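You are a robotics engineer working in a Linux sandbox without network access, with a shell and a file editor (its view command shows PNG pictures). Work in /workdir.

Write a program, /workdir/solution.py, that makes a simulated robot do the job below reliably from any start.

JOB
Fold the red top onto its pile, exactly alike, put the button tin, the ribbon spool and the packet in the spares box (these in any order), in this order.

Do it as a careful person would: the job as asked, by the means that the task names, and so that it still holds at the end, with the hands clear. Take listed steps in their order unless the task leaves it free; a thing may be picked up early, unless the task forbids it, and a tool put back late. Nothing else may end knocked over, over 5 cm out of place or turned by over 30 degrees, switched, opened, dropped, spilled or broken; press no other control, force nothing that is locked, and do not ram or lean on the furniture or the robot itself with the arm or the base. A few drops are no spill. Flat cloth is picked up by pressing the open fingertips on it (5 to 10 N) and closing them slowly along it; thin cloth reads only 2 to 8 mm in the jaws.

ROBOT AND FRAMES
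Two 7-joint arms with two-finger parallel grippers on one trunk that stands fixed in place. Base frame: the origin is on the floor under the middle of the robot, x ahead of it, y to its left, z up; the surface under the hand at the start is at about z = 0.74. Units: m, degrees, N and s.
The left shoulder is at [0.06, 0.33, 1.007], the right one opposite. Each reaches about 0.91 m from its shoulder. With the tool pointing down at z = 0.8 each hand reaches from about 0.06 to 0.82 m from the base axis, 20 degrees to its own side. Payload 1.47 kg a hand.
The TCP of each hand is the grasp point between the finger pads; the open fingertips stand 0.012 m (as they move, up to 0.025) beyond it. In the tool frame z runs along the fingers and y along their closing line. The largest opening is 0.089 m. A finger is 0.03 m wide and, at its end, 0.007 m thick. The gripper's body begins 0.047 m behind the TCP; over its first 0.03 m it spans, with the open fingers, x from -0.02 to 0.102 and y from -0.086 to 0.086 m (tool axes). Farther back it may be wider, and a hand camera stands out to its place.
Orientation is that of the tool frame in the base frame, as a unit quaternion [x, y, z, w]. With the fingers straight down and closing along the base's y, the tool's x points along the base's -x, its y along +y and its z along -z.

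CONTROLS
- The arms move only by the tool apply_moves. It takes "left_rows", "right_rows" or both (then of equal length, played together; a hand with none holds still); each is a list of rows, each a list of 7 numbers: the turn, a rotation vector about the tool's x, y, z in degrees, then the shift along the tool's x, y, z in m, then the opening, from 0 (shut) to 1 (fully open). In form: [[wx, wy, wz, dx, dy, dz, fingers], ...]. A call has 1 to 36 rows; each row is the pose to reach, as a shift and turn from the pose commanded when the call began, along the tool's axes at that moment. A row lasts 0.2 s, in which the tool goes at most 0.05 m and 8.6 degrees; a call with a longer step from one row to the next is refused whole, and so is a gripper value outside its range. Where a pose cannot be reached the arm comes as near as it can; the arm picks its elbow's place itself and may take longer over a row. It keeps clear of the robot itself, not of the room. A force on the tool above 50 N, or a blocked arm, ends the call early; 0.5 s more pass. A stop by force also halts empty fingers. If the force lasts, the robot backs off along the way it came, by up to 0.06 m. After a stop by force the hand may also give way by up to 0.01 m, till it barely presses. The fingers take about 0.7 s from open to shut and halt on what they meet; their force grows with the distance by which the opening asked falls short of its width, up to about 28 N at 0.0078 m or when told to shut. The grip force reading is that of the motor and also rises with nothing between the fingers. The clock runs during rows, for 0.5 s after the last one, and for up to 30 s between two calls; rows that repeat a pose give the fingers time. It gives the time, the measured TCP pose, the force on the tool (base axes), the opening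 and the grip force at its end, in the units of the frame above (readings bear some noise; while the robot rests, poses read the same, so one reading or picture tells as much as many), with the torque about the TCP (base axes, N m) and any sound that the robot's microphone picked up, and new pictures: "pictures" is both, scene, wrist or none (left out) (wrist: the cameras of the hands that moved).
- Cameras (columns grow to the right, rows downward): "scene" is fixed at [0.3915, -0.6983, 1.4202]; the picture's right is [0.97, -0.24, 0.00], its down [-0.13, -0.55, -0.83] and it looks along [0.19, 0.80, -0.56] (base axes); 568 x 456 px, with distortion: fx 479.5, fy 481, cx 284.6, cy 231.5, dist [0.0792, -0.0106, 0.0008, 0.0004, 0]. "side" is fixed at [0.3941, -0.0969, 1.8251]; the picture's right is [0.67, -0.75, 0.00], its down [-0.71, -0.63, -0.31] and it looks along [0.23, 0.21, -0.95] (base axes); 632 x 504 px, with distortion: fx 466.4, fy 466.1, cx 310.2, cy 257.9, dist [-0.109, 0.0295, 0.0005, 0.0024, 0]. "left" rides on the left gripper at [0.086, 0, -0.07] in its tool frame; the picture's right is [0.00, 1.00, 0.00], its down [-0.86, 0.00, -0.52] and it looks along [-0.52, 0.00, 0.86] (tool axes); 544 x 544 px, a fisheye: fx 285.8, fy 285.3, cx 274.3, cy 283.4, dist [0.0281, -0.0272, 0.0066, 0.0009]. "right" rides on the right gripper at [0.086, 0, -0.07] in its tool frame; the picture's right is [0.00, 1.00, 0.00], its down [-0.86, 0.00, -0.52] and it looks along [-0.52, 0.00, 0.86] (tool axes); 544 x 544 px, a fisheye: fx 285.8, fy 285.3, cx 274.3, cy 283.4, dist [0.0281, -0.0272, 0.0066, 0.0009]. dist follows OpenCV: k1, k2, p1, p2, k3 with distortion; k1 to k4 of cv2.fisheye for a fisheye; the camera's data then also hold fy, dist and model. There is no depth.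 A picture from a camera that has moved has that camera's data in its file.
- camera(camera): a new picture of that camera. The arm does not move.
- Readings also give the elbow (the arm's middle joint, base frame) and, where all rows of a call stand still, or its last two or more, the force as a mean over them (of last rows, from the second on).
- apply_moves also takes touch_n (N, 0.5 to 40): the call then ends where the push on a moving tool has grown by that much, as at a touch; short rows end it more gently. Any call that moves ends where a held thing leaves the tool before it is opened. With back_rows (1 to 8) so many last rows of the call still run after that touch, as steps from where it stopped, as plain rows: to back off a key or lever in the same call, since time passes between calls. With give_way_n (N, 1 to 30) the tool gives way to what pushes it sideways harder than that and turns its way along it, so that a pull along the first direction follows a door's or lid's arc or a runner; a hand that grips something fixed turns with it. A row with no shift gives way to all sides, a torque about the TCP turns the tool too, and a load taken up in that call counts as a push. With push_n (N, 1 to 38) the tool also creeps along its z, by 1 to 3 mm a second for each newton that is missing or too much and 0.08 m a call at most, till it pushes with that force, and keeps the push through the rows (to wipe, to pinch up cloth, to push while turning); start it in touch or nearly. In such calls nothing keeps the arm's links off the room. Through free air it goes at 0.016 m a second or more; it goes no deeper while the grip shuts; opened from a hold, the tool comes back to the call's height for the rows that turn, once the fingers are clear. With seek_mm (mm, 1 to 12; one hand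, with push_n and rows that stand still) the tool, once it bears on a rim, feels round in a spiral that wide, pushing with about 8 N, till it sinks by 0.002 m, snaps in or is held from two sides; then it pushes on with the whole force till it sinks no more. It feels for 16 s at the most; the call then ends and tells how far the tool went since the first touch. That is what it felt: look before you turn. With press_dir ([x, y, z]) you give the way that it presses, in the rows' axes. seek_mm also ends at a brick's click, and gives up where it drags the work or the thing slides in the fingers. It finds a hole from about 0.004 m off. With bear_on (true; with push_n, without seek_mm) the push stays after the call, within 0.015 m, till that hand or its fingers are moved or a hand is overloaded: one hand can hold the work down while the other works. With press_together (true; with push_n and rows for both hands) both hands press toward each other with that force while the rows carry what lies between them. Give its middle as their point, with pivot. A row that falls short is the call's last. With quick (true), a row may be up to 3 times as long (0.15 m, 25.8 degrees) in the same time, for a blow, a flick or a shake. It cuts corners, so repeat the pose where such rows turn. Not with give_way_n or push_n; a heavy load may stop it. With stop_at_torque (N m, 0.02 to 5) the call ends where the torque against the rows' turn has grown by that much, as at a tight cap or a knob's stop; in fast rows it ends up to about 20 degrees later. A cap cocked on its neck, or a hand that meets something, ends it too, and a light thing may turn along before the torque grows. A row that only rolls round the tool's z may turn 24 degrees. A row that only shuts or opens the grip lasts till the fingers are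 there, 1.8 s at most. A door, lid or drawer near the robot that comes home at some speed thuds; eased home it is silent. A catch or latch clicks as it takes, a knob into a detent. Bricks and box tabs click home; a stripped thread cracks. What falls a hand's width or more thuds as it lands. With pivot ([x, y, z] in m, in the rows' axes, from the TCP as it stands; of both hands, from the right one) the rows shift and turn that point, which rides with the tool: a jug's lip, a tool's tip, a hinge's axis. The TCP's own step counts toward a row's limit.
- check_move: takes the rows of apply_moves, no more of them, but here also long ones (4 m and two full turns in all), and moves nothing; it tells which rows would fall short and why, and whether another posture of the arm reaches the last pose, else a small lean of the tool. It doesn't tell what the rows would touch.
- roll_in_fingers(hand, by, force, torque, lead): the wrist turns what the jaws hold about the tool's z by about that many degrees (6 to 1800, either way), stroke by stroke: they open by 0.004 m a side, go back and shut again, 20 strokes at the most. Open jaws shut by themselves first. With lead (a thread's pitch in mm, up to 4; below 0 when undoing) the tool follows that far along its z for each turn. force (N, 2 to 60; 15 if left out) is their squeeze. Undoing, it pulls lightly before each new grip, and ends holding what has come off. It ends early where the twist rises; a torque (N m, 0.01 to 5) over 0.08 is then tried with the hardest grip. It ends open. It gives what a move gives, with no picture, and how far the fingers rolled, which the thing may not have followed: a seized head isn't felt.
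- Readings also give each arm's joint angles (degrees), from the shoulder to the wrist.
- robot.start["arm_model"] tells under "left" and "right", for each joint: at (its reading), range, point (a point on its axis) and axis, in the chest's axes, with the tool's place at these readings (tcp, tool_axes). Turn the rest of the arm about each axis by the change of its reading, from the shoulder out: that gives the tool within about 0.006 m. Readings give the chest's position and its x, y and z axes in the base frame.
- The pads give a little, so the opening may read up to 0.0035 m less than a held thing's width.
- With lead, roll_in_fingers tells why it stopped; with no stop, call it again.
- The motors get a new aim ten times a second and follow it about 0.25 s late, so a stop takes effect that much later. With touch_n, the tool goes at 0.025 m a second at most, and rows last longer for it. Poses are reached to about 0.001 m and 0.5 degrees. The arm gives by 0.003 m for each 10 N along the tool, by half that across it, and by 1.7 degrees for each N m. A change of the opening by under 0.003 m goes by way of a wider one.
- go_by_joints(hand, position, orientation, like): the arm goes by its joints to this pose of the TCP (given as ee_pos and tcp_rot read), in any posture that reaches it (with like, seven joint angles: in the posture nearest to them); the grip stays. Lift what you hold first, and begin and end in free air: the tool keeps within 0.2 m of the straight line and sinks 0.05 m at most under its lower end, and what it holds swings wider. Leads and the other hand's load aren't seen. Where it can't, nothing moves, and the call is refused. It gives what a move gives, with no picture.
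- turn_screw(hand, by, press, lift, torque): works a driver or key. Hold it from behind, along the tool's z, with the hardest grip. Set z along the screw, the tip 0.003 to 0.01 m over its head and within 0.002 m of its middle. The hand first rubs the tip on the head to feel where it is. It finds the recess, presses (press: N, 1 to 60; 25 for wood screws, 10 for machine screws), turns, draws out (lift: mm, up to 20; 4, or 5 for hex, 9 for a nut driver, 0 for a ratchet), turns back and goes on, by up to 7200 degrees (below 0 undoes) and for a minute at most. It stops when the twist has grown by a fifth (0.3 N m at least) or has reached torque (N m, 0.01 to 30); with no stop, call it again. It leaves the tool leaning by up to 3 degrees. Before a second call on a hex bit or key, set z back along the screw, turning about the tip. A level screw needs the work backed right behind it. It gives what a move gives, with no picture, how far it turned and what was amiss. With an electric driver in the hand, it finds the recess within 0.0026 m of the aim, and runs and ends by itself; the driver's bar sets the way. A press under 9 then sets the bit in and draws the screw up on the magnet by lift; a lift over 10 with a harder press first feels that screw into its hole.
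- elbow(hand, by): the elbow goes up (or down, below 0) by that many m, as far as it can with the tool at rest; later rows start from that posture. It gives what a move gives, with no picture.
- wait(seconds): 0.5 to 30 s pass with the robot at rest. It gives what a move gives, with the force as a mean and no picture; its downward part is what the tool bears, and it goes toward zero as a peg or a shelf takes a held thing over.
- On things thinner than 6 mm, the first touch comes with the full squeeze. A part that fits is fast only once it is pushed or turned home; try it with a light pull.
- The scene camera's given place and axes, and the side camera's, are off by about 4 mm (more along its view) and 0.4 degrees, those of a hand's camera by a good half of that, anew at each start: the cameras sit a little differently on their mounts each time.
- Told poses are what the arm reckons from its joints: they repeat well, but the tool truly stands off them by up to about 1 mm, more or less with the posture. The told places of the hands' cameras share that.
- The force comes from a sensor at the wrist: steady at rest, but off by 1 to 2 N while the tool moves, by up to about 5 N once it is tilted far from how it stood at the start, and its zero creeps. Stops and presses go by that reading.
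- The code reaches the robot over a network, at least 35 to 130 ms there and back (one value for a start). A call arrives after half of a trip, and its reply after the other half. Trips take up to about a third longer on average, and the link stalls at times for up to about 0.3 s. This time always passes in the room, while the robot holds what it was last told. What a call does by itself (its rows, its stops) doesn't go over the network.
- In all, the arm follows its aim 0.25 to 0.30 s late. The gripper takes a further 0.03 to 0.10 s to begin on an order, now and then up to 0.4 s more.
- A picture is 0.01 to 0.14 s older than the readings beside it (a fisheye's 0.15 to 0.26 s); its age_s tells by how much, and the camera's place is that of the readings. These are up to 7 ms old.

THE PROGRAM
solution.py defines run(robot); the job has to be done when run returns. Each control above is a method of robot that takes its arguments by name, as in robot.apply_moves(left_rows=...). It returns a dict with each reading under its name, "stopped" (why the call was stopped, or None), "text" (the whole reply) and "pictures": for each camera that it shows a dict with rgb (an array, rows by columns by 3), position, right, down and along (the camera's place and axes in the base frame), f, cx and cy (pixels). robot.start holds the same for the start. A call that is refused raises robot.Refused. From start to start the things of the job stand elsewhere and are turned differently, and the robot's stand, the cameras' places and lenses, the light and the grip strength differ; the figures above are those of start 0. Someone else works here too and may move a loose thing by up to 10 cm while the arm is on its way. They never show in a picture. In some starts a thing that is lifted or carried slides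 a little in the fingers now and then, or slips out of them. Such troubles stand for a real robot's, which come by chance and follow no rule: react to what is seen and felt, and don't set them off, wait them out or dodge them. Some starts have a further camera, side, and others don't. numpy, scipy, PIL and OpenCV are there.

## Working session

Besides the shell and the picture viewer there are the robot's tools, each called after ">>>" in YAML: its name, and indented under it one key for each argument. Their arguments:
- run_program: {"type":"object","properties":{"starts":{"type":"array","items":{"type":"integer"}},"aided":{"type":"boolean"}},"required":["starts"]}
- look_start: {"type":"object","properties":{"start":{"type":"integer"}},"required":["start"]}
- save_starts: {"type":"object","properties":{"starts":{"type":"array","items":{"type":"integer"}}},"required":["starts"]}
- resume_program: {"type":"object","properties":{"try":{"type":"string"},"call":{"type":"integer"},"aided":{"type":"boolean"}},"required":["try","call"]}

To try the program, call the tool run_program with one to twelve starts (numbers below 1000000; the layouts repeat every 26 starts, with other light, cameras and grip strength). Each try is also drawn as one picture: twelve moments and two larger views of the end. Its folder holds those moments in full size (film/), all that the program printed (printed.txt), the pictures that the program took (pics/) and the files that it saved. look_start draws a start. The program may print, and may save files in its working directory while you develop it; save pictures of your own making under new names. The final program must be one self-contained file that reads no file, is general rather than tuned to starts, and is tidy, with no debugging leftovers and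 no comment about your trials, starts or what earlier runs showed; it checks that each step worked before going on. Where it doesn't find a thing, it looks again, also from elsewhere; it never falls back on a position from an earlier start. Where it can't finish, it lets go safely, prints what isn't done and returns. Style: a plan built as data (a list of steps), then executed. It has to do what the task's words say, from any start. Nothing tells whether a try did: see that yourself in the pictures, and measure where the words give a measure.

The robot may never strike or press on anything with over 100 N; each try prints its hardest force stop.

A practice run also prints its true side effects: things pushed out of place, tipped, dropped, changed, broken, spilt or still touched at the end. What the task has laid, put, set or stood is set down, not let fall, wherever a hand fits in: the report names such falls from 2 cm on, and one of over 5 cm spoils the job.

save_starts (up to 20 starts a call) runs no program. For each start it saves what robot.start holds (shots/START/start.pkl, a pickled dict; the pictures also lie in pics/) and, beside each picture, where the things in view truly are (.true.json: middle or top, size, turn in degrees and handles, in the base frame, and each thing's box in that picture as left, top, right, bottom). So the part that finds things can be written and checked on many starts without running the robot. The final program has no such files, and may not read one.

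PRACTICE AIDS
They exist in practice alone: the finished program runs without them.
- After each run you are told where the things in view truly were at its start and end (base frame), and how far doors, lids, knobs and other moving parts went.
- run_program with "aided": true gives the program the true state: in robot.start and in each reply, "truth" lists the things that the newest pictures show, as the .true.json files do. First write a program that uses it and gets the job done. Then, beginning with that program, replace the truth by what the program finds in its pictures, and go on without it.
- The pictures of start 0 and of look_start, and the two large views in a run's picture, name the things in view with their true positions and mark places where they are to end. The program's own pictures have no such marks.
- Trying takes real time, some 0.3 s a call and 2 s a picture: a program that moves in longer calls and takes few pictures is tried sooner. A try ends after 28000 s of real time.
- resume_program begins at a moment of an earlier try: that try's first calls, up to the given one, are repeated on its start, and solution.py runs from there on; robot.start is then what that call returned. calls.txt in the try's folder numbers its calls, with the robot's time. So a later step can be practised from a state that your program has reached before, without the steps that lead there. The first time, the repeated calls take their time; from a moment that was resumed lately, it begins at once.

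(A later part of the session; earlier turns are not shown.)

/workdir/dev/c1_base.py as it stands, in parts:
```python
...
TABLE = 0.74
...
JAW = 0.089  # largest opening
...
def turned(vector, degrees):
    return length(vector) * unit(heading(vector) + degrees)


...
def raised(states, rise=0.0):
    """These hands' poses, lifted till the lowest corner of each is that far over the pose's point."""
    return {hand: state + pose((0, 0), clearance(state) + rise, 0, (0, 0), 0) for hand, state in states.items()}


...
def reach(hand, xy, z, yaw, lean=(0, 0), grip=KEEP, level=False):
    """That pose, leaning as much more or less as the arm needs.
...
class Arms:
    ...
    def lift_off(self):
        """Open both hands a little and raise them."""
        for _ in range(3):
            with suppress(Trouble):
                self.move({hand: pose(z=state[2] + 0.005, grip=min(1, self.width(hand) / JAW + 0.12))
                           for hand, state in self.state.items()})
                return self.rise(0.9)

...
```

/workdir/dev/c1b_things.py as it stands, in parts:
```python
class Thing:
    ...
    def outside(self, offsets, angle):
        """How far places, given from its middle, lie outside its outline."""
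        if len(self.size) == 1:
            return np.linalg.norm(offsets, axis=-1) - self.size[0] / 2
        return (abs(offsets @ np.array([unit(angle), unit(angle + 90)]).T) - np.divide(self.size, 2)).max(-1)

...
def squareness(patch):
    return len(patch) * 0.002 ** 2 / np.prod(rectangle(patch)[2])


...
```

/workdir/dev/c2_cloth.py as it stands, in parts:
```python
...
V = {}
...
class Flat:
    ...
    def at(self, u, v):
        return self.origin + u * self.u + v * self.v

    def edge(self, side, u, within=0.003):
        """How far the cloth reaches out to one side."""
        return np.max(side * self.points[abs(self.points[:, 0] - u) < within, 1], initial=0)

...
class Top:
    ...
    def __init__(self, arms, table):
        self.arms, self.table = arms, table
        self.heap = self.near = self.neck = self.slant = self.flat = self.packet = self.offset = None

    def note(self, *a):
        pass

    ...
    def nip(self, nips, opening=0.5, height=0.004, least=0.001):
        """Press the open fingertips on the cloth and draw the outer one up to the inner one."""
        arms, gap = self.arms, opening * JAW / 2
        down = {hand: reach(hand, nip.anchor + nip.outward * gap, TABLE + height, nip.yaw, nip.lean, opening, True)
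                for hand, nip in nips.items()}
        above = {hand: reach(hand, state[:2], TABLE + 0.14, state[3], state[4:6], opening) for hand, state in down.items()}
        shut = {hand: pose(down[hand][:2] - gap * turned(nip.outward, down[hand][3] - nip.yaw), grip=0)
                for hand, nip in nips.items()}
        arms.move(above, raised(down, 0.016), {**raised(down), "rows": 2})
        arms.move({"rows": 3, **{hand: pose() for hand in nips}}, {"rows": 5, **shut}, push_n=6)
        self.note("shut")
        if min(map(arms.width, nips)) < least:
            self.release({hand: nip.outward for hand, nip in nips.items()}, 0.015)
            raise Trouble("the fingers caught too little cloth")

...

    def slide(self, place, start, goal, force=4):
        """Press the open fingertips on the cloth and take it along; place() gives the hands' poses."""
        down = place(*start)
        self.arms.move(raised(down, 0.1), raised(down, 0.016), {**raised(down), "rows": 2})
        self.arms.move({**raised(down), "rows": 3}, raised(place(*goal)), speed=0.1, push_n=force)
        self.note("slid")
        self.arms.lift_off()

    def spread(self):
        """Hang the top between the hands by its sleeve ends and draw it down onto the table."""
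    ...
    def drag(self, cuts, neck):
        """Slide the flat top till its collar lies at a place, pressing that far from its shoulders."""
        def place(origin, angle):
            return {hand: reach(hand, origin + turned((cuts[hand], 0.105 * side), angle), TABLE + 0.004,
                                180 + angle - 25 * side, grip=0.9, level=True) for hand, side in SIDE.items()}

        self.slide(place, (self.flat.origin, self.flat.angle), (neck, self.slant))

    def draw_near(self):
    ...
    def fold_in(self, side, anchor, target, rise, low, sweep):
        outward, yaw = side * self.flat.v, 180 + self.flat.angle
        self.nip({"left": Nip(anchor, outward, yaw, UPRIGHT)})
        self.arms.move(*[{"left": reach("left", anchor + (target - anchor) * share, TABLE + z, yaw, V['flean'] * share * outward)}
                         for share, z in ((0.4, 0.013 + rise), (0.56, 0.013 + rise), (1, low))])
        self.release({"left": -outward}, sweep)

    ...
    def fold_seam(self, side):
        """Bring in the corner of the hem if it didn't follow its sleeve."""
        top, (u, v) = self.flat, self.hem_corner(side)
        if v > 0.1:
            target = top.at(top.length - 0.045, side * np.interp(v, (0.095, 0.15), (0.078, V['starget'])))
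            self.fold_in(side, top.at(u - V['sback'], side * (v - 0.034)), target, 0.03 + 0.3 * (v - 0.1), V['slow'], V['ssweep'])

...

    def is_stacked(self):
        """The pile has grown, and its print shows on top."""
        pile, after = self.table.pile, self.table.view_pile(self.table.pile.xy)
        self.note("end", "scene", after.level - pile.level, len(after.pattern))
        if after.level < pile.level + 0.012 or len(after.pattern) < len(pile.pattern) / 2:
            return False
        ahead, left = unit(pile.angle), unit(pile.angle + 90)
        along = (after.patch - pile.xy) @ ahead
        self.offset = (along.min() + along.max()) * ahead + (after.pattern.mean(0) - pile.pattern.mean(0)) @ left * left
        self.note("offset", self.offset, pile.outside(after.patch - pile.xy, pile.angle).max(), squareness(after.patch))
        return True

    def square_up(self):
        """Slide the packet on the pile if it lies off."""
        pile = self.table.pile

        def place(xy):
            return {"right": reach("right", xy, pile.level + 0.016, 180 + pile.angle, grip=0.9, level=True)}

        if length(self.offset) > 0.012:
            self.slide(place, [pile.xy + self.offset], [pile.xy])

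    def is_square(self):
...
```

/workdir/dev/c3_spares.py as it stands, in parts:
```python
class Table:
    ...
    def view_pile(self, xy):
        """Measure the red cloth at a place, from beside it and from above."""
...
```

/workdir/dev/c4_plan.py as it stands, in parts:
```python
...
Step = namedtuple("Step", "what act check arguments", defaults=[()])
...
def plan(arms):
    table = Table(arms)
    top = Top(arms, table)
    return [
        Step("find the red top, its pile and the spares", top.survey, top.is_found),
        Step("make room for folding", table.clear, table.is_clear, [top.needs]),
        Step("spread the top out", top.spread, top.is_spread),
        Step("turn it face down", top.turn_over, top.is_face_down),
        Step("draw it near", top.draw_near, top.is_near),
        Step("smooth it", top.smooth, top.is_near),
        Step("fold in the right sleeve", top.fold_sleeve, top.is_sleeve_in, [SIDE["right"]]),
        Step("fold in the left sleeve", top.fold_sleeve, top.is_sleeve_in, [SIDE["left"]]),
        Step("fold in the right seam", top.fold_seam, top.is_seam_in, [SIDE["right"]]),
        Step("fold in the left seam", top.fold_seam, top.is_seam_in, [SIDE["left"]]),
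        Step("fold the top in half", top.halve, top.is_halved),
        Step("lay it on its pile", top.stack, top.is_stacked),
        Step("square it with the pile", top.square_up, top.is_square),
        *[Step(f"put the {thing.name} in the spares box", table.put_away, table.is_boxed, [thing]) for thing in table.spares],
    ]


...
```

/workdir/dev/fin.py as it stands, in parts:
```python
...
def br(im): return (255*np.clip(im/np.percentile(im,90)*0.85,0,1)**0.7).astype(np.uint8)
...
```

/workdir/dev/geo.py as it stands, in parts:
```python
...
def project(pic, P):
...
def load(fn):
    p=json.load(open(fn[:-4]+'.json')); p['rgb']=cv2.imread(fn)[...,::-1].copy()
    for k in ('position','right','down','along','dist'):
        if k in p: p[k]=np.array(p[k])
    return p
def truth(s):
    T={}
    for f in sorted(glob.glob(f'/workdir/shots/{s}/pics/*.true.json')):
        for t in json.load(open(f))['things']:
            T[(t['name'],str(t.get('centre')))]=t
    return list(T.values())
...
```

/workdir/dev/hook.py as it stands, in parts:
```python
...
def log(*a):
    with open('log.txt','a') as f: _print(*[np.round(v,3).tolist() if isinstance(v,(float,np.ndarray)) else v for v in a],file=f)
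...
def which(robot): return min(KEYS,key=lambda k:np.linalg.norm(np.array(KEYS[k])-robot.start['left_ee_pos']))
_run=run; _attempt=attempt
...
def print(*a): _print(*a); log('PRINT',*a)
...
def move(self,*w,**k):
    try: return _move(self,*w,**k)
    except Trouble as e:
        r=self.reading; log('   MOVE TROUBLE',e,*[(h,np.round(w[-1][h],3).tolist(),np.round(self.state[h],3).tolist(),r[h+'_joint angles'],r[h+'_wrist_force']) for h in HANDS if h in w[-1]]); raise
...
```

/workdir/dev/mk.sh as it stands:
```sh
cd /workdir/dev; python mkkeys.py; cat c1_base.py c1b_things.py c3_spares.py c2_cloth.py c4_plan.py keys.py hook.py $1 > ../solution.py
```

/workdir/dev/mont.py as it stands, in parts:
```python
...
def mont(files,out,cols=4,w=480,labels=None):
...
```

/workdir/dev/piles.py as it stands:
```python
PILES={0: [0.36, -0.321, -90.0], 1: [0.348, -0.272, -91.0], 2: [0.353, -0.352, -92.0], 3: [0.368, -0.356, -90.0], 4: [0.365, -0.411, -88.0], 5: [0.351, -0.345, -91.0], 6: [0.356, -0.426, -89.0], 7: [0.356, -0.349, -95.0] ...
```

View /workdir/dev/a.png

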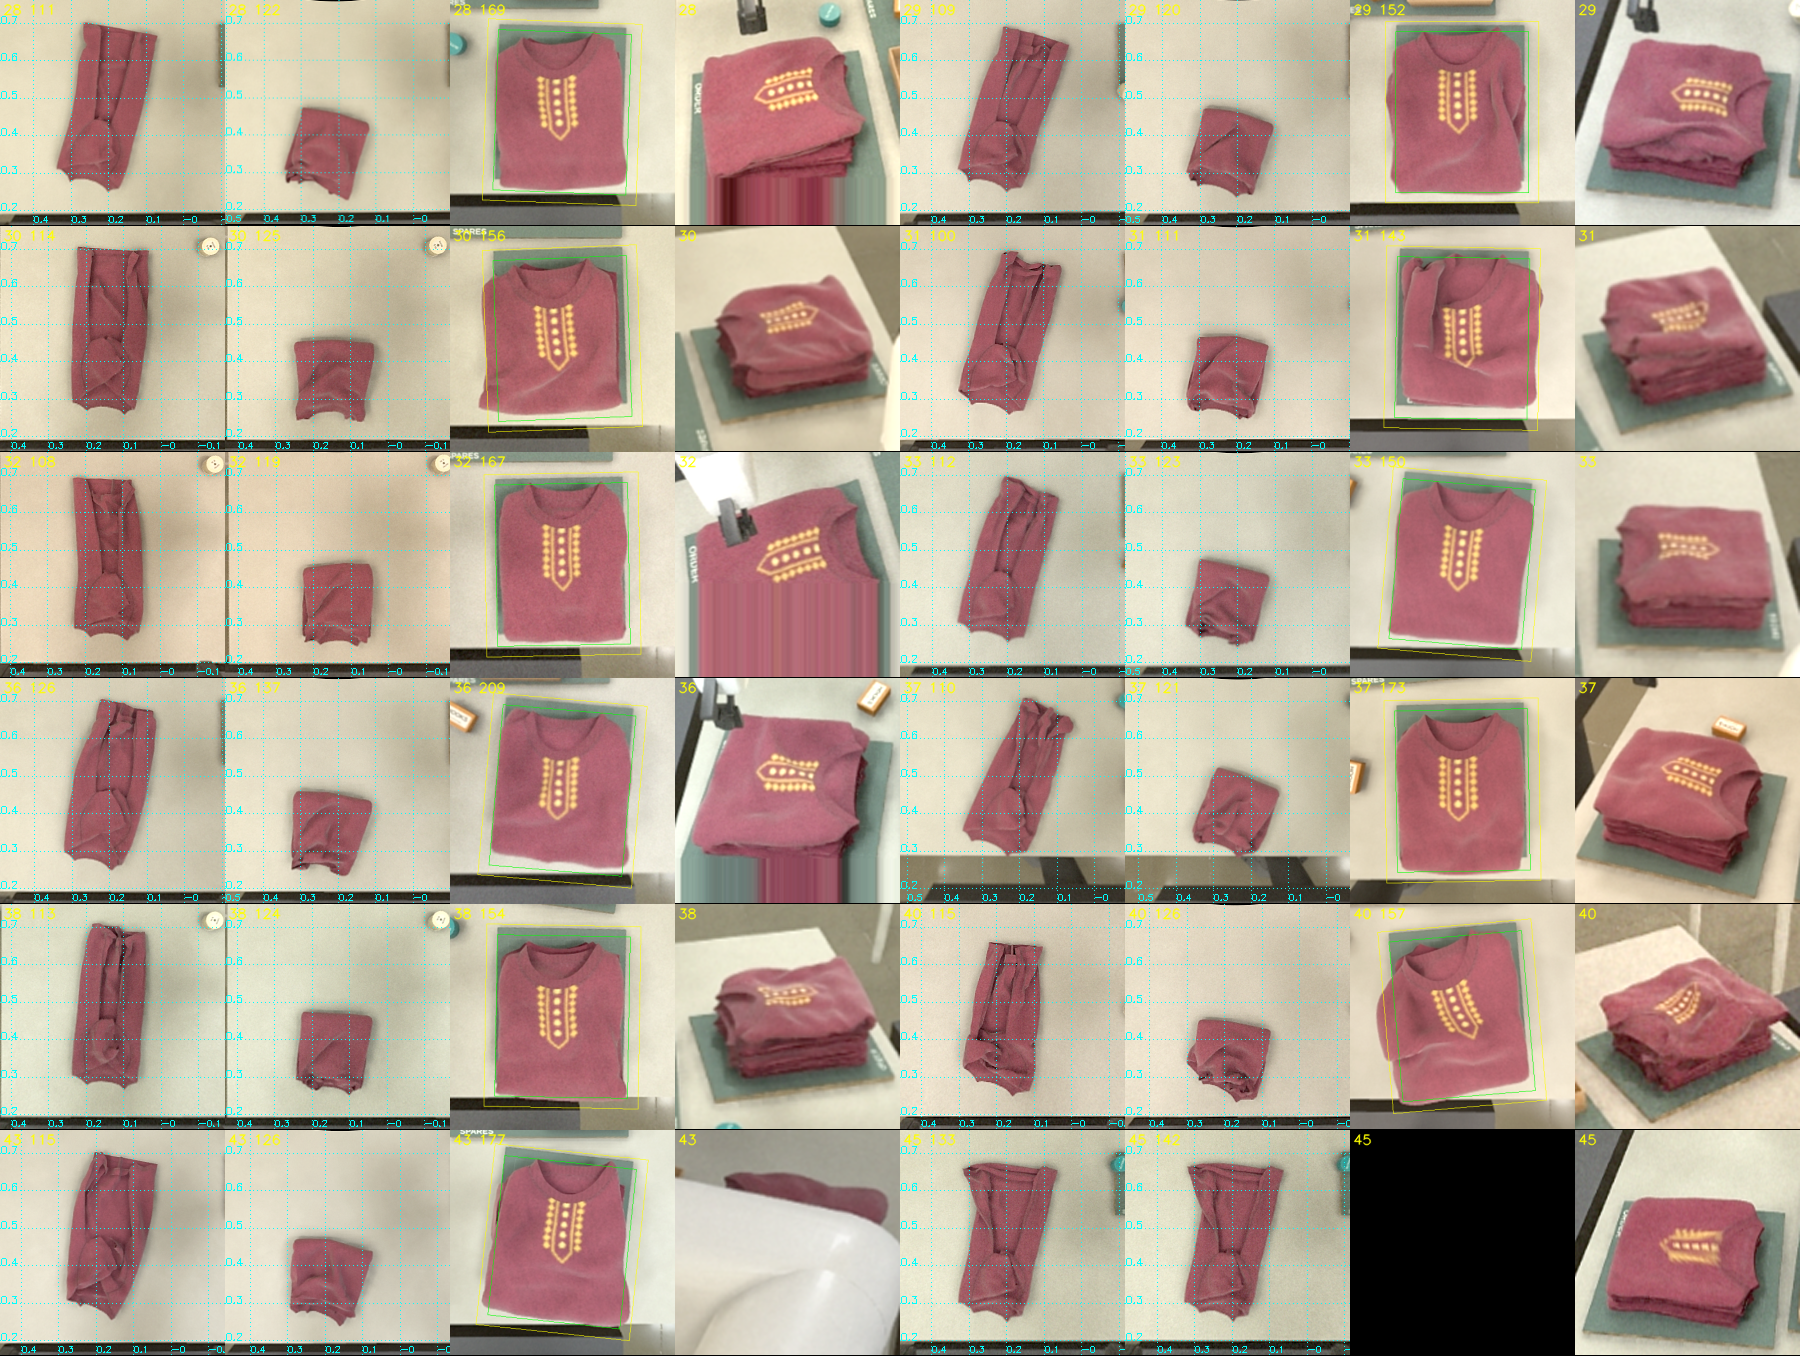

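```bash
cd /workdir/dev; cat mont.py fin.py geo.py | head -120; ls ../runs/024_start37/pics | grep scene | grep png; cat > sc.py <<'E'
"""sc.py RUN START: all scene pictures of the pile in that try"""
import sys,glob
from geo import *; from mont import mont; from fin import fin,br,PILES
A=[];L=[]
for s in sys.argv[2].split(','):
  P=PILES[int(s)%26]
  for f in sorted(glob.glob(f'/workdir/runs/{sys.argv[1]}_start{s}/pics/*_scene.png'))[int(sys.argv[3]):]:
    p=load(f); c=project(p,[*P[:2],0.8]); n=int(p['f']*0.36/np.linalg.norm(p['position']-[*P[:2],0.8]))
    A.append(br(cv2.getRectSubPix(p['rgb'],(n,n),tuple(map(float,c)))[...,::-1])); L.append(s+' '+f[-13:-10])
mont(A,'/workdir/dev/b.png',min(len(A),6),300,L)
E
python sc.py 024 37,28 -6
```

```text
import sys,cv2,numpy as np
def mont(files,out,cols=4,w=480,labels=None):
    ims=[]
    for i,f in enumerate(files):
        im=cv2.imread(f) if isinstance(f,str) else f
        if im is None: im=np.zeros((100,100,3),np.uint8)
        s=w/im.shape[1]; im=cv2.resize(im,None,fx=s,fy=s,interpolation=cv2.INTER_AREA if s<1 else cv2.INTER_CUBIC)
        lab=labels[i] if labels else (f[-28:] if isinstance(f,str) else str(i))
        cv2.putText(im,lab,(3,14),0,0.45,(0,255,255),1,cv2.LINE_AA)
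        ims.append(im)
    h=max(i.shape[0] for i in ims); w=max(i.shape[1] for i in ims)
    rows=(len(ims)+cols-1)//cols
    M=np.zeros((rows*h,cols*w,3),np.uint8)
    for i,im in enumerate(ims): M[i//cols*h:i//cols*h+im.shape[0],i%cols*w:i%cols*w+im.shape[1]]=im
    cv2.imwrite(out,M)
if __name__=='__main__':
    mont(sys.argv[4:],sys.argv[1],int(sys.argv[2]),int(sys.argv[3]))
import sys,re
from geo import *; from mont import mont
exec(open('/workdir/dev/piles.py').read())
def br(im): return (255*np.clip(im/np.percentile(im,90)*0.85,0,1)**0.7).astype(np.uint8)
def fin(f,z=0.822,n=400,half=0.18):
    s=int(re.search(r'start(\d+)',f).group(1))%26; x,y,a=PILES[s][:3]; res=2*half/n
    im=np.ascontiguousarray(br(ortho(load(f),z=z,x0=x-half,x1=x+half,y0=y-half,y1=y+half,res=res)[...,::-1]))
    a=np.radians(a+90); u=np.array([np.cos(a),np.sin(a)]); v=np.array([-u[1],u[0]])
    for m,c in ((0,(0,255,0)),(0.015,(0,255,255))):
        P=np.array([(0.1145+m)*i*u+(0.0945+m)*j*v for i,j in((1,1),(1,-1),(-1,-1),(-1,1))])
        cv2.polylines(im,[np.int32(np.c_[(half-P[:,1])/res,(half-P[:,0])/res])],True,c,1)
    return im
if __name__=='__main__':
    fs=sys.argv[2:]
    mont([fin(f) for f in fs],'/workdir/dev/b.png',int(sys.argv[1]),400,[f.split('/')[-3]+' '+f.split('/')[-1][:3] for f in fs])
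import numpy as np, cv2, json, pickle, glob
def project(pic, P):
    P=np.asarray(P,float); d=P-np.asarray(pic['position'])
    x=d@np.asarray(pic['right']); y=d@np.asarray(pic['down']); z=d@np.asarray(pic['along'])
    k=np.asarray(pic.get('dist',np.zeros(5))); fy=pic.get('fy',pic['f'])
    if pic.get('model')=='fisheye':
        r=np.hypot(x,y)+1e-12; t=np.arctan2(r,z); t2=t*t
        td=t*(1+t2*(k[0]+t2*(k[1]+t2*(k[2]+t2*k[3]))))
        u,v=td*x/r,td*y/r; ok=t<1.2
    else:
        ok=z>0.05; z=np.where(ok,z,1); a,b=x/z,y/z; r2=a*a+b*b; ok&=r2<1.2
        g=1+r2*(k[0]+r2*(k[1]+r2*k[4]))
        u=a*g+2*k[2]*a*b+k[3]*(r2+2*a*a); v=b*g+k[2]*(r2+2*b*b)+2*k[3]*a*b
    return np.stack([np.where(ok,pic['f']*u+pic['cx'],-9),np.where(ok,fy*v+pic['cy'],-9)],-1)
def ortho(pic,z=0.74,x0=0.0,x1=1.1,y0=-0.9,y1=0.9,res=0.003):
    X,Y=np.meshgrid(np.arange(x1,x0,-res),np.arange(y1,y0,-res),indexing='ij')
    uv=project(pic,np.stack([X,Y,np.full_like(X,z)],-1)).astype(np.float32)
    return cv2.remap(pic['rgb'],uv[...,0],uv[...,1],cv2.INTER_CUBIC)
def load(fn):
    p=json.load(open(fn[:-4]+'.json')); p['rgb']=cv2.imread(fn)[...,::-1].copy()
    for k in ('position','right','down','along','dist'):
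        if k in p: p[k]=np.array(p[k])
    return p
def truth(s):
    T={}
    for f in sorted(glob.glob(f'/workdir/shots/{s}/pics/*.true.json')):
        for t in json.load(open(f))['things']:
            T[(t['name'],str(t.get('centre')))]=t
    return list(T.values())
def start(s): return pickle.load(open(f'/workdir/shots/{s}/start.pkl','rb'))
def grid(im,x1,y1,res,step=0.1):
    im=np.ascontiguousarray(im)
    for x in np.arange(-1,1.5,step):
        r=int(round((x1-x)/res))
        if 0<=r<im.shape[0]: im[r,::4]=(255,255,0); cv2.putText(im,'%.2g'%round(x,2),(0,r),0,0.35,(255,255,0))
    for y in np.arange(-1,1.5,step):
        c=int(round((y1-y)/res))
        if 0<=c<im.shape[1]: im[::4,c]=(255,255,0); cv2.putText(im,'%.2g'%round(y,2),(c,im.shape[0]-3),0,0.3,(255,255,0))
    return im
def things(s):
    L=truth(s%26); T={t['name']:t for t in L if 'centre' in t}
    for t in L:
        if t['name']=='spares box' and 'top' in t and 'spares box' not in T: T['spares box']=dict(centre=[*t['top'][:2],t['top'][2]+0.013],size=[.14,.14,.035],yaw=t['yaw'],tilt=0)
    return T
000_scene.png
047_scene.png
134_scene.png
145_scene.png
154_scene.png
159_scene.png
164_scene.png
169_scene.png
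174_scene.png
```

View /workdir/dev/b.png

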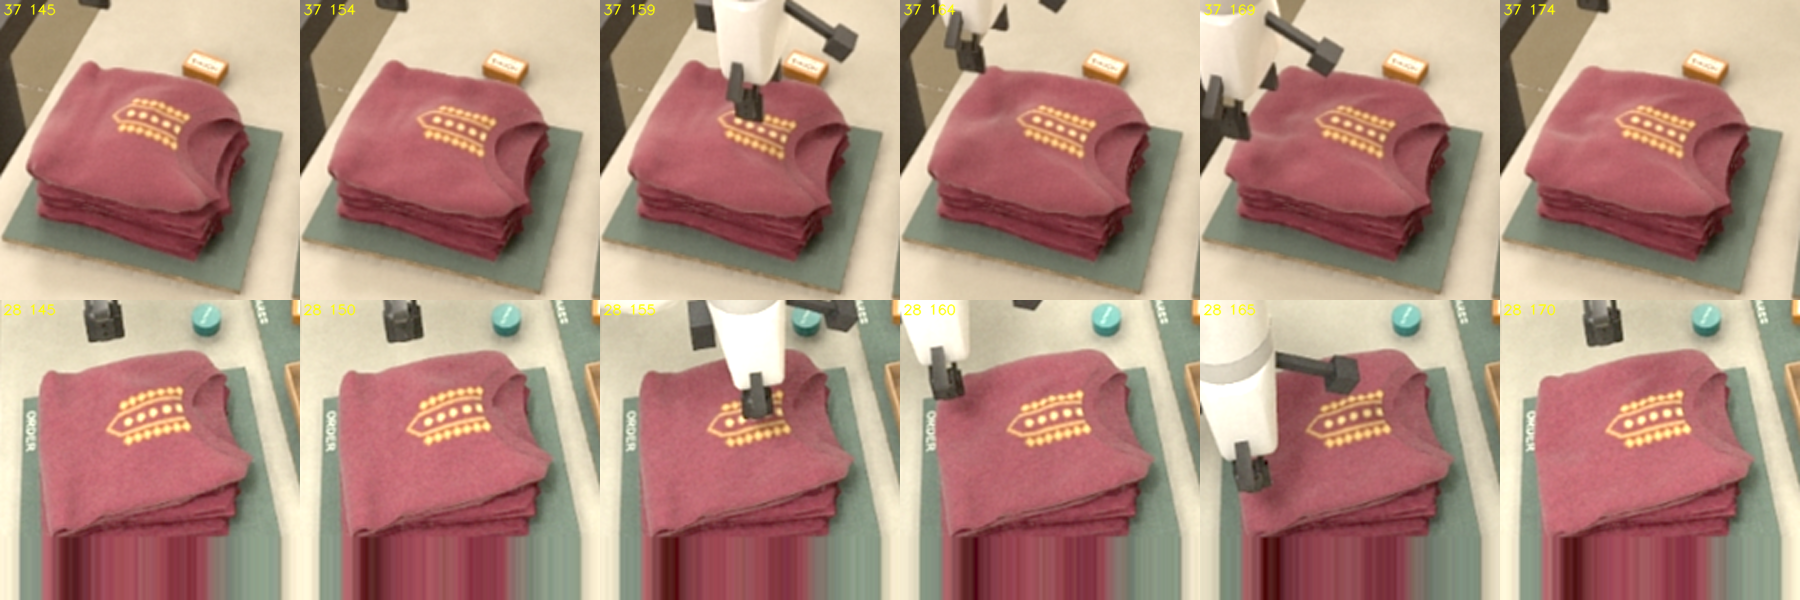

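```bash
cd /workdir/dev; ls ../runs/024_start33; ls ../runs/024_start33/pics | tail -5; python t_on.py 024; python - <<'E'
import geo
for t in geo.truth(33):
    if 'top' in t['name'] or 'pile' in t['name']: print(t)
E
grep -h corners ../runs/024_start*/log.txt | awk 'NR%2==1' | head -20
```

```text
calls.txt
film
film.png
log.txt
pics
printed.txt
solution.py
186_right.png
190_right.json
190_right.png
201_right.json
201_right.png
28 first [(0.035, (0.79)), (0.029, (0.68))] | sq0.93 ext [-108  109  -87   97] sl2.0 print [7 4] -5.3 593 | sq0.92 ext [-112  115  -93   98] sl4.7 print [14  7] 9.6 589
29 first [(0.036, (0.84)), (0.027, (0.71))] | sq0.93 ext [-110  108  -88   94] sl1.1 print [5 4] -6.8 578 | sq0.90 ext [-116  120  -90  108] sl-0.1 print [23  7] 3.1 589
30 first [(0.031, (0.7)), (0.026, (0.73))] | sq0.92 ext [-108  112  -88   97] sl1.2 print [10  4] -7.1 618 | sq0.89 ext [-108  110  -82  122] sl-1.3 print [10  9] 9.1 604
31 first [(0.037, (0.82)), (0.028, (0.67))] | sq0.93 ext [-109  110  -91   92] sl1.1 print [7 1] -6.0 598 | sq0.92 ext [ -98  119 -112   87] sl-0.9 print [10 -1] 1.3 559
32 first [(0.03, (0.67)), (0.027, (0.7))] | sq0.93 ext [-108  109  -88   95] sl1.7 print [7 3] -5.2 619 | sq0.92 ext [-111  115  -93   90] sl-0.7 print [19  2] 0.5 612
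33 first [(0.036, (0.79)), (0.028, (0.69))] | sq0.92 ext [-109  108  -88   96] sl1.0 print [7 3] -5.0 629 | sq0.91 ext [-110  112  -96   99] sl-0.9 print [15  4] -1.7 594
36 first [(0.037, (0.82)), (0.025, (0.67))] | sq0.92 ext [-107  110  -90   92] sl1.2 print [9 1] -6.7 591 | sq0.90 ext [-105  114 -101   96] sl1.2 print [11  5] -4.2 570
37 first [(0.038, (0.92)), (0.028, (0.68))] | sq0.92 ext [-108  109  -89   94] sl1.4 print [7 2] -6.2 652 | sq0.92 ext [-120  109  -87   94] sl0.6 print [11  6] 2.9 623
38 first [(0.031, (0.69)), (0.027, (0.72))] | sq0.93 ext [-107  109  -87   97] sl1.5 print [8 4] -6.4 586 | sq0.92 ext [-120  105  -92   93] sl-0.4 print [8 8] 7.0 545
40 first [(0.03, (0.69)), (0.028, (0.69))] | sq0.92 ext [-106  111  -86   97] sl1.1 print [9 5] -5.1 627 | sq0.87 ext [-121  120  -88  122] sl2.0 print [13  6] 29.7 543
43 first [(0.037, (0.81)), (0.027, (0.71))] | sq0.92 ext [-109  109  -89   96] sl0.9 print [8 3] -6.1 600 | sq0.84 ext [-115  121 -106  105] sl3.3 print [23  1] 0.0 539
45 first [(0.037, (0.85)), (0.029, (0.69))] | sq0.92 ext [-108  109  -92   89] sl0.7 print [ 7 -1] -5.1 598
{'name': 'red top', 'centre': [0.421, 0.094, 0.772], 'corners': [[0.545, 0.124, 0.748], [0.48, 0.186, 0.742], [0.312, 0.039, 0.743], [0.356, 0.002, 0.744]], 'top_z': 0.851, 'own_corners': [[0.414, 0.015, 0.741], [0.417, 0.088, 0.741], [0.526, 0.128, 0.741], [0.337, 0.052, 0.741]], 'lies_open': 0.2, 'neck': [0.456, 0.174, 0.745], 'box': [260, 297, 340, 385]}
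{'name': 'folded red top', 'centre': [0.356, -0.349, 0.801], 'size': [0.189, 0.229, 0.021], 'yaw': -95.0, 'tilt': 0, 'foot_top_z': [0.791, 0.811], 'box': [445, 299, 523, 393]}
{'name': 'folded red top', 'centre': [0.362, -0.347, 0.78], 'size': [0.189, 0.229, 0.021], 'yaw': -94.0, 'tilt': 0, 'foot_top_z': [0.767, 0.792], 'box': [440, 299, 496, 392]}
   corners [[0.454, -0.427, 0.829], [0.438, -0.266, 0.826], [0.253, -0.266, 0.835], [0.254, -0.446, 0.82]] [0.34, -0.352, 0.826]
   corners [[0.456, -0.427, 0.83], [0.432, -0.258, 0.821], [0.249, -0.266, 0.828], [0.253, -0.446, 0.817]] [0.341, -0.352, 0.824]
   corners [[0.493, -0.413, 0.809], [0.461, -0.263, 0.821], [0.259, -0.27, 0.835], [0.262, -0.443, 0.825]] [0.353, -0.352, 0.824]
   corners [[0.458, -0.476, 0.816], [0.449, -0.304, 0.805], [0.267, -0.298, 0.83], [0.277, -0.495, 0.837]] [0.348, -0.393, 0.823]
   corners [[0.458, -0.266, 0.825], [0.268, -0.264, 0.828], [0.262, -0.443, 0.831], [0.442, -0.451, 0.808]] [0.357, -0.356, 0.824]
   corners [[0.453, -0.508, 0.816], [0.454, -0.345, 0.813], [0.252, -0.343, 0.823], [0.262, -0.52, 0.825]] [0.343, -0.427, 0.828]
   corners [[0.455, -0.264, 0.816], [0.262, -0.245, 0.824], [0.247, -0.427, 0.828], [0.441, -0.45, 0.829]] [0.347, -0.345, 0.825]
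   corners [[0.472, -0.258, 0.812], [0.271, -0.234, 0.827], [0.256, -0.419, 0.834], [0.453, -0.407, 0.827]] [0.349, -0.33, 0.826]
   corners [[0.472, -0.258, 0.813], [0.268, -0.234, 0.822], [0.25, -0.421, 0.828], [0.447, -0.414, 0.827]] [0.346, -0.333, 0.824]
   corners [[0.553, -0.378, 0.819], [0.553, -0.222, 0.816], [0.355, -0.216, 0.831], [0.357, -0.386, 0.831]] [0.441, -0.301, 0.827]
   corners [[0.562, -0.382, 0.818], [0.564, -0.231, 0.815], [0.357, -0.219, 0.827], [0.354, -0.386, 0.825]] [0.446, -0.303, 0.825]
   corners [[0.441, -0.507, 0.825], [0.441, -0.349, 0.818], [0.247, -0.337, 0.829], [0.244, -0.517, 0.837]] [0.329, -0.428, 0.825]
   corners [[0.477, -0.451, 0.835], [0.385, -0.28, 0.816], [0.228, -0.312, 0.817], [0.271, -0.496, 0.821]] [0.343, -0.387, 0.824]
   corners [[0.472, -0.423, 0.813], [0.438, -0.253, 0.798], [0.266, -0.241, 0.829], [0.244, -0.438, 0.835]] [0.335, -0.348, 0.824]
```

```bash
cd /workdir/dev; cp c2_cloth.py old/c2_cloth_024.py; cp c4_plan.py old/c4_plan_024.py; mv e19.py old/; python - <<'E'
s=open('c2_cloth.py').read()
a=s.index('    def is_stacked(self):')
s=s[:a]+'''    def is_stacked(self):
        """The pile has grown, and its print shows on top."""
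        pile, self.grown = self.table.pile, self.table.view_pile(self.table.pile.xy)
        self.note("end", "scene", self.grown.level - pile.level, len(self.grown.pattern))
        self.note("offset", self.grown.xy - pile.xy, pile.outside(self.grown.patch - pile.xy, pile.angle).max(), squareness(self.grown.patch))
        return self.grown.level > pile.level + 0.012 and len(self.grown.pattern) > len(pile.pattern) / 2

    def pat(self):
        """Pat down the middle of the packet and the corners by which it was held."""
        pile = self.table.pile
        for *place, height in V['pats']:
            down = {"right": reach("right", pile.xy + turned(place, pile.angle), pile.level + height, 180 + pile.angle,
                                   grip=0.55, level=True)}
            self.arms.move(raised(down, 0.06), raised(down, 0.02))
            self.arms.move(raised(down), touch_n=8)
            self.note("pat")
            self.arms.move(raised(down, 0.06))

    def is_neat(self):
        pile = self.table.pile
        return self.is_stacked() and pile.outside(self.grown.patch - pile.xy, pile.angle).max() < 0.03
'''
s=s.replace("self.flat = self.packet = self.offset = None","self.flat = self.packet = self.grown = None\n        self.misses = 0")
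s=s.replace('''        """Press the open fingertips on the cloth and draw the outer one up to the inner one."""
        arms, gap = self.arms, opening * JAW / 2
        down = {hand: reach(hand, nip.anchor + nip.outward * gap, TABLE + height, nip.yaw, nip.lean, opening, True)
                for hand, nip in nips.items()}
''','''        """Press the open fingertips on the cloth and draw the outer one up to the inner one; deeper after a miss."""
        arms, gap = self.arms, opening * JAW / 2
        down = {hand: reach(hand, nip.anchor + nip.outward * (gap - 0.008 * self.misses), TABLE + height,
                            nip.yaw, nip.lean, opening, level=True) for hand, nip in nips.items()}
''')
s=s.replace('''        if min(map(arms.width, nips)) < least:
''','''        self.misses = self.misses + 1 if min(map(arms.width, nips)) < least else 0
        if self.misses:
''')
s=s.replace('''    def slide(self, place, start, goal, force=4):
        """Press the open fingertips on the cloth and take it along; place() gives the hands' poses."""
        down = place(*start)
        self.arms.move(raised(down, 0.1), raised(down, 0.016), {**raised(down), "rows": 2})
        self.arms.move({**raised(down), "rows": 3}, raised(place(*goal)), speed=0.1, push_n=force)
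        self.note("slid")
        self.arms.lift_off()

''','')
s=s.replace('''        self.slide(place, (self.flat.origin, self.flat.angle), (neck, self.slant))
''','''        down = place(self.flat.origin, self.flat.angle)
        self.arms.move(raised(down, 0.1), raised(down, 0.016), {**raised(down), "rows": 2})
        self.arms.move({**raised(down), "rows": 3}, raised(place(neck, self.slant)), speed=0.1, push_n=4)
        self.note("slid")
        self.arms.lift_off()
''')
s=s.replace('''            self.fold_in(side, top.at(u - V['sback'], side * (v - 0.034)), target,''','''            anchor = top.at(u - V['sback'], side * (min(v, top.edge(side, u - V['sback']) + 0.006) - 0.034))
            self.fold_in(side, anchor, target,''')
open('c2_cloth.py','w').write(s)
s=open('c4_plan.py').read()
s=s.replace('Step("square it with the pile", top.square_up, top.is_square)','Step("pat it flat", top.pat, top.is_neat)')
open('c4_plan.py','w').write(s)
E
cat > e20.py <<'E'

PATS=((0.02,0.001,0.02),(-0.085,0.05,0.022),(-0.085,-0.05,0.022))
V.update(down=-0.005,starget=0.054,sback=0.033,slow=0.018,ssweep=0.012,fold=0.2,drag=0.045,slift=0.015,limit=0.85,tail=0.55,bite=0.02,flean=38,smooth=0.416,edge=0.089,fsweep=0.02,
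  kbite=0.045,kend=0.028,ksweep=0.022,klift=0.004,off=(0,0),pats=PATS)
VAR={26:dict(smooth=1),27:dict(),35:dict(pats=((0.03,0.001,0.016),(-0.02,0.001,0.016),(-0.09,0.055,0.018),(-0.09,-0.055,0.018))),39:dict(limit=0.77),42:dict(),44:dict(smooth=1),
 46:dict(pats=((0.03,0.001,0.016),(-0.02,0.001,0.016),(-0.09,0.055,0.018),(-0.09,-0.055,0.018))),47:dict(),22:dict(limit=0.78),23:dict(),24:dict(),25:dict()}
def main(robot):
    s=which(robot); V.update(VAR.get(s,{})); log(s,VAR.get(s)); _run(robot)
E
sh mk.sh e20.py; cat fake.py; P=../runs/023_start45/pics; NOSP=1 python fake.py 45 $P/010_right.png $(for i in 005 015 032 044 052 052 062 071 080 089 100; do echo $P/${i}_left.png; done); tail -30 log.txt | cut -c1-200
```

```text
"""dry run: kinematics-free fake robot replaying stored pictures, to catch python errors"""
import sys,numpy as np,geo,copy,os
from scipy.spatial.transform import Rotation as R
class Fake:
    class Refused(Exception): pass
    def __init__(s,st,pics):
        s.start=geo.start(st); s.r={k:v for k,v in s.start.items() if k not in('pictures','truth')}; s.r.update(stopped=None,text=''); s.pics=pics[1:]; s.right=pics[0]; s.thick=0.0045; s.yaw={}
    def fix(s,h):
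        sg=1 if h=='left' else -1; p=np.array(s.r[h+'_ee_pos']); x=R.from_quat(s.r[h+'_tcp_rot']).apply([1,0,0])
        j=sg*((np.degrees(np.arctan2(x[1],x[0])-np.arctan2(p[1]-0.33*sg,p[0]-0.06))+180)%360-180)
        if abs(j)>165: print('wrist limit',h,round(j),s.r['time'])
        s.r[h+'_joint angles']=[0]*6+[j]
    def go_by_joints(s,hand,position,orientation,like=None):
        s.r[hand+'_ee_pos']=position; s.r[hand+'_tcp_rot']=orientation; s.fix(hand); s.r['time']+=3; return dict(s.r)
    def apply_moves(s,left_rows=None,right_rows=None,**k):
        if 'touch_n' in k: s.thick=0.038
        if 'push_n' in k: s.thick=0.0045
        for h,rows in(('left',left_rows),('right',right_rows)):
            if not rows: continue
            a=np.vstack([np.zeros(7),rows]); assert not np.isnan(a).any()
            assert np.linalg.norm(np.diff(a[:,3:6],axis=0),axis=1).max()<=0.05*(3 if k.get("quick") else 1)
            Q=R.from_rotvec(a[:,:3],degrees=True); assert np.degrees((Q[:-1].inv()*Q[1:]).magnitude()).max()<=8.6*(3 if k.get("quick") else 1)
            r=R.from_quat(s.r[h+'_tcp_rot']); s.r[h+'_ee_pos']=(s.r[h+'_ee_pos']+r.apply(a[-1,3:6])).tolist(); s.r[h+'_tcp_rot']=(r*Q[-1]).as_quat().tolist()
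            s.r[h+'_gripper_width']=max(s.thick,a[-1,6]*0.089); s.fix(h); n=len(rows)
        s.r['time']+=0.2*n+0.6; return dict(s.r)
    def camera(s,camera):
        f=s.pics.pop(0) if camera=='left' and len(s.pics)>1 else s.pics[0]
        if camera=='right': f=s.right
        return {'pictures':{camera:geo.load(f)}}
if __name__=='__main__':
    G={}; exec(open('../solution.py').read(),G)
    if os.path.exists('log.txt'): os.remove('log.txt')
    if os.environ.get('NOSP'): G['Table'].put_away=G['Table'].clear=G['Table'].is_clear=G['Table'].find_all=G['Table'].is_boxed=lambda s,*n:True; G['level_at']=lambda *a,L=[0.802,0.802]:L.pop(0) if L else 0.838
    G['run'](Fake(int(sys.argv[1]),sys.argv[2:])); print(open('log.txt').read())
wrist limit right 174 51.4
wrist limit right 171 53.6
wrist limit right -175 106.80000000000001
wrist limit right -167 111.20000000000002
wrist limit right -165 113.40000000000002
wrist limit right -175 151.40000000000015
wrist limit right -167 155.80000000000015
wrist limit right -165 158.00000000000014
wrist limit right -175 196.00000000000026
wrist limit right -167 200.40000000000026
wrist limit right -165 202.60000000000025
Not done: spread the top out; turn it face down; draw it near; smooth it; fold in the right sleeve; fold in the left sleeve; fold in the right seam; fold in the left seam; fold the top in half; lay it on its pile; pat it flat; put the ribbon spool in the spares box; put the button tin in the spares box; put the packet in the spares box
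45 None
[pile] 11/0 [0.366, -0.334] 2.862 [0.217, 0.181] 0.802 0.926
[lane] 12/0 0.196 0.525 [0.255, 0.245] -13.586
[shut] 21/0 l:[0.319,0.139,0.747] y146 l[16,-11] Fz0 w4.5 j0 r:[0.493,0.168,0.747] y109 l[-6,19] Fz0 w4.5 j0
[taut] 33/0 l:[0.482,0.464,1.14] y46 l[0,0] Fz0 w4.5 j0 r:[0.358,-0.053,1.14] y206 l[0,0] Fz0 w4.5 j0 0.266 0.0 0.0 scene
[release] 38/0 l:[0.59,0.433,0.748] y46 l[0,0] Fz0 w4.5 j0 r:[0.467,-0.076,0.748] y206 l[0,0] Fz0 w4.5 j0
[look] 45/0
[spread] 45/0 [0.556, 0.191] 164.687 0.289 0.156
[page] 45/0 0.265 0.585
[shut] 56/0 l:[0.332,0.382,0.746] y255 l[-3,-12] Fz0 w4.5 j0 r:[0.269,0.141,0.746] y75 l[3,12] Fz0 w4.5 j0
[release] 61/0 l:[0.897,0.228,0.749] y255 l[38,-5] Fz0 w4.5 j0 r:[0.833,-0.014,0.751] y75 l[33,14] Fz0 w4.5 j0
[look] 68/0
[turned] 68/0 [0.522, 0.175] -12.225 0.404 0.01 0.158 0.228 0.231
[slid] 75/0
[look] 80/0
[turned] 80/0 [0.259, 0.247] -13.751 0.413 0.011 0.156 0.228 0.226
[slid] 87/0
[look] 92/0
[turned] 92/0 [0.259, 0.247] -13.751 0.413 0.011 0.156 0.228 0.226
[slid] 97/0
[look] 102/1
[turned] 102/1 [0.287, 0.327] -18.572 0.411 0.005 0.096 0.165 0.15
TROUBLE check failed: smooth it
[look] 102/1
[turned] 102/1 [0.262, 0.244] -14.695 0.406 0.011 0.116 0.082 0.095
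TROUBLE check failed: draw it near
[look] 104/1
[turned] 104/1 [0.251, 0.213] 1.8 0.432 0.011 0.055 0.098 0.111
TROUBLE check failed: turn it face down
[look] 105/1
[spread] 105/1 [0.682, 0.134] 163.022 0.423 0.087
TROUBLE check failed: spread the top out
[shut] 116/1 l:[0.337,0.317,0.747] y75 l[-5,-19] Fz0 w4.5 j0 r:[0.429,0.153,0.747] y398 l[16,12] Fz0 w4.5 j0
[taut] 138/1 l:[0.482,0.464,1.14] y46 l[0,0] Fz0 w4.5 j0 r:[0.358,-0.053,1.14] y206 l[0,0] Fz0 w4.5 j0 0.266 0.0 0.0 scene
[release] 143/1 l:[0.59,0.433,0.748] y46 l[0,0] Fz0 w4.5 j0 r:[0.467,-0.076,0.748] y206 l[0,0] Fz0 w4.5 j0
[look] 150/1
[spread] 150/1 [0.467, 0.214] 167.39 0.212 0.086
TROUBLE check failed: spread the top out
[shut] 160/1 l:[0.337,0.317,0.747] y75 l[-5,-19] Fz0 w4.5 j0 r:[0.429,0.153,0.747] y398 l[16,12] Fz0 w4.5 j0
[taut] 183/1 l:[0.482,0.464,1.14] y46 l[0,0] Fz0 w4.5 j0 r:[0.358,-0.053,1.14] y206 l[0,0] Fz0 w4.5 j0 0.266 0.0 0.0 scene
[release] 187/1 l:[0.59,0.433,0.748] y46 l[0,0] Fz0 w4.5 j0 r:[0.467,-0.076,0.748] y206 l[0,0] Fz0 w4.5 j0
[look] 195/1
[spread] 195/1 [0.467, 0.214] 167.39 0.212 0.086
TROUBLE check failed: spread the top out
[shut] 205/1 l:[0.337,0.317,0.747] y75 l[-5,-19] Fz0 w4.5 j0 r:[0.429,0.153,0.747] y398 l[16,12] Fz0 w4.5 j0
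[taut] 227/1 l:[0.482,0.464,1.14] y46 l[0,0] Fz0 w4.5 j0 r:[0.358,-0.053,1.14] y206 l[0,0] Fz0 w4.5 j0 0.266 0.0 0.0 scene
[release] 232/1 l:[0.59,0.433,0.748] y46 l[0,0] Fz0 w4.5 j0 r:[0.467,-0.076,0.748] y206 l[0,0] Fz0 w4.5 j0
[look] 239/1
[spread] 239/1 [0.467, 0.214] 167.39 0.212 0.086
TROUBLE check failed: spread the top out
PRINT Not done: spread the top out; turn it face down; draw it near; smooth it; fold in the right sleeve; fold in the left sleeve; fold in the right seam; fold in the left seam; fold the top in half; lay it on its pile; pat it flat; put the ribbon spool in the spares box; put the button tin in the spares box; put the packet in the spares box

[turned] 102/1 [0.287, 0.327] -18.572 0.411 0.005 0.096 0.165 0.15
TROUBLE check failed: smooth it
[look] 102/1
[turned] 102/1 [0.262, 0.244] -14.695 0.406 0.011 0.116 0.082 0.095
TROUBLE check failed: draw it near
[look] 104/1
[turned] 104/1 [0.251, 0.213] 1.8 0.432 0.011 0.055 0.098 0.111
TROUBLE check failed: turn it face down
[look] 105/1
[spread] 105/1 [0.682, 0.134] 163.022 0.423 0.087
TROUBLE check failed: spread the top out
[shut] 116/1 l:[0.337,0.317,0.747] y75 l[-5,-19] Fz0 w4.5 j0 r:[0.429,0.153,0.747] y398 l[16,12] Fz0 w4.5 j0
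[taut] 138/1 l:[0.482,0.464,1.14] y46 l[0,0] Fz0 w4.5 j0 r:[0.358,-0.053,1.14] y206 l[0,0] Fz0 w4.5 j0 0.266 0.0 0.0 scene
[release] 143/1 l:[0.59,0.433,0.748] y46 l[0,0] Fz0 w4.5 j0 r:[0.467,-0.076,0.748] y206 l[0,0] Fz0 w4.5 j0
[look] 150/1
[spread] 150/1 [0.467, 0.214] 167.39 0.212 0.086
TROUBLE check failed: spread the top out
[shut] 160/1 l:[0.337,0.317,0.747] y75 l[-5,-19] Fz0 w4.5 j0 r:[0.429,0.153,0.747] y398 l[16,12] Fz0 w4.5 j0
[taut] 183/1 l:[0.482,0.464,1.14] y46 l[0,0] Fz0 w4.5 j0 r:[0.358,-0.053,1.14] y206 l[0,0] Fz0 w4.5 j0 0.266 0.0 0.0 scene
[release] 187/1 l:[0.59,0.433,0.748] y46 l[0,0] Fz0 w4.5 j0 r:[0.467,-0.076,0.748] y206 l[0,0] Fz0 w4.5 j0
[look] 195/1
[spread] 195/1 [0.467, 0.214] 167.39 0.212 0.086
TROUBLE check failed: spread the top out
[shut] 205/1 l:[0.337,0.317,0.747] y75 l[-5,-19] Fz0 w4.5 j0 r:[0.429,0.153,0.747] y398 l[16,12] Fz0 w4.5 j0
[taut] 227/1 l:[0.482,0.464,1.14] y46 l[0,0] Fz0 w4.5 j0 r:[0.358,-0.053,1.14] y206 l[0,0] Fz0 w4.5 j0 0.266 0.0 0.0 scene
[release] 232/1 l:[0.59,0.433,0.748] y46 l[0,0] Fz0 w4.5 j0 r:[0.467,-0.076,0.748] y206 l[0,0] Fz0 w4.5 j0
[look] 239/1
[spread] 239/1 [0.467, 0.214] 167.39 0.212 0.086
TROUBLE check failed: spread the top out
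PRINT Not done: spread the top out; turn it face down; draw it near; smooth it; fold in the right sleeve; fold in the left sleeve; fold in the right seam; fold in the left seam; fold the top in half; 
```

```bash
cd /workdir/dev; cat > dry.sh <<'E'
cd /workdir/dev; P=../runs/023_start45/pics; NOSP=1 python fake.py 45 $P/010_right.png $(for i in 005 015 032 044 052 052 052 062 071 080 089 100; do echo $P/${i}_left.png; done) | tail -${1:-6} | cut -c1-200
E
sh dry.sh
```

```text
[pat] 209/1 r:[0.279,-0.288,0.823] y183 l[0,0] Fz0 w49.0 j0
[pat] 213/1 r:[0.284,-0.388,0.823] y183 l[0,0] Fz0 w49.0 j0
[end] 218/1 scene 0.036 477
[offset] 218/1 [0.004, 0.0] -0.002 0.924
PRINT All done.
```

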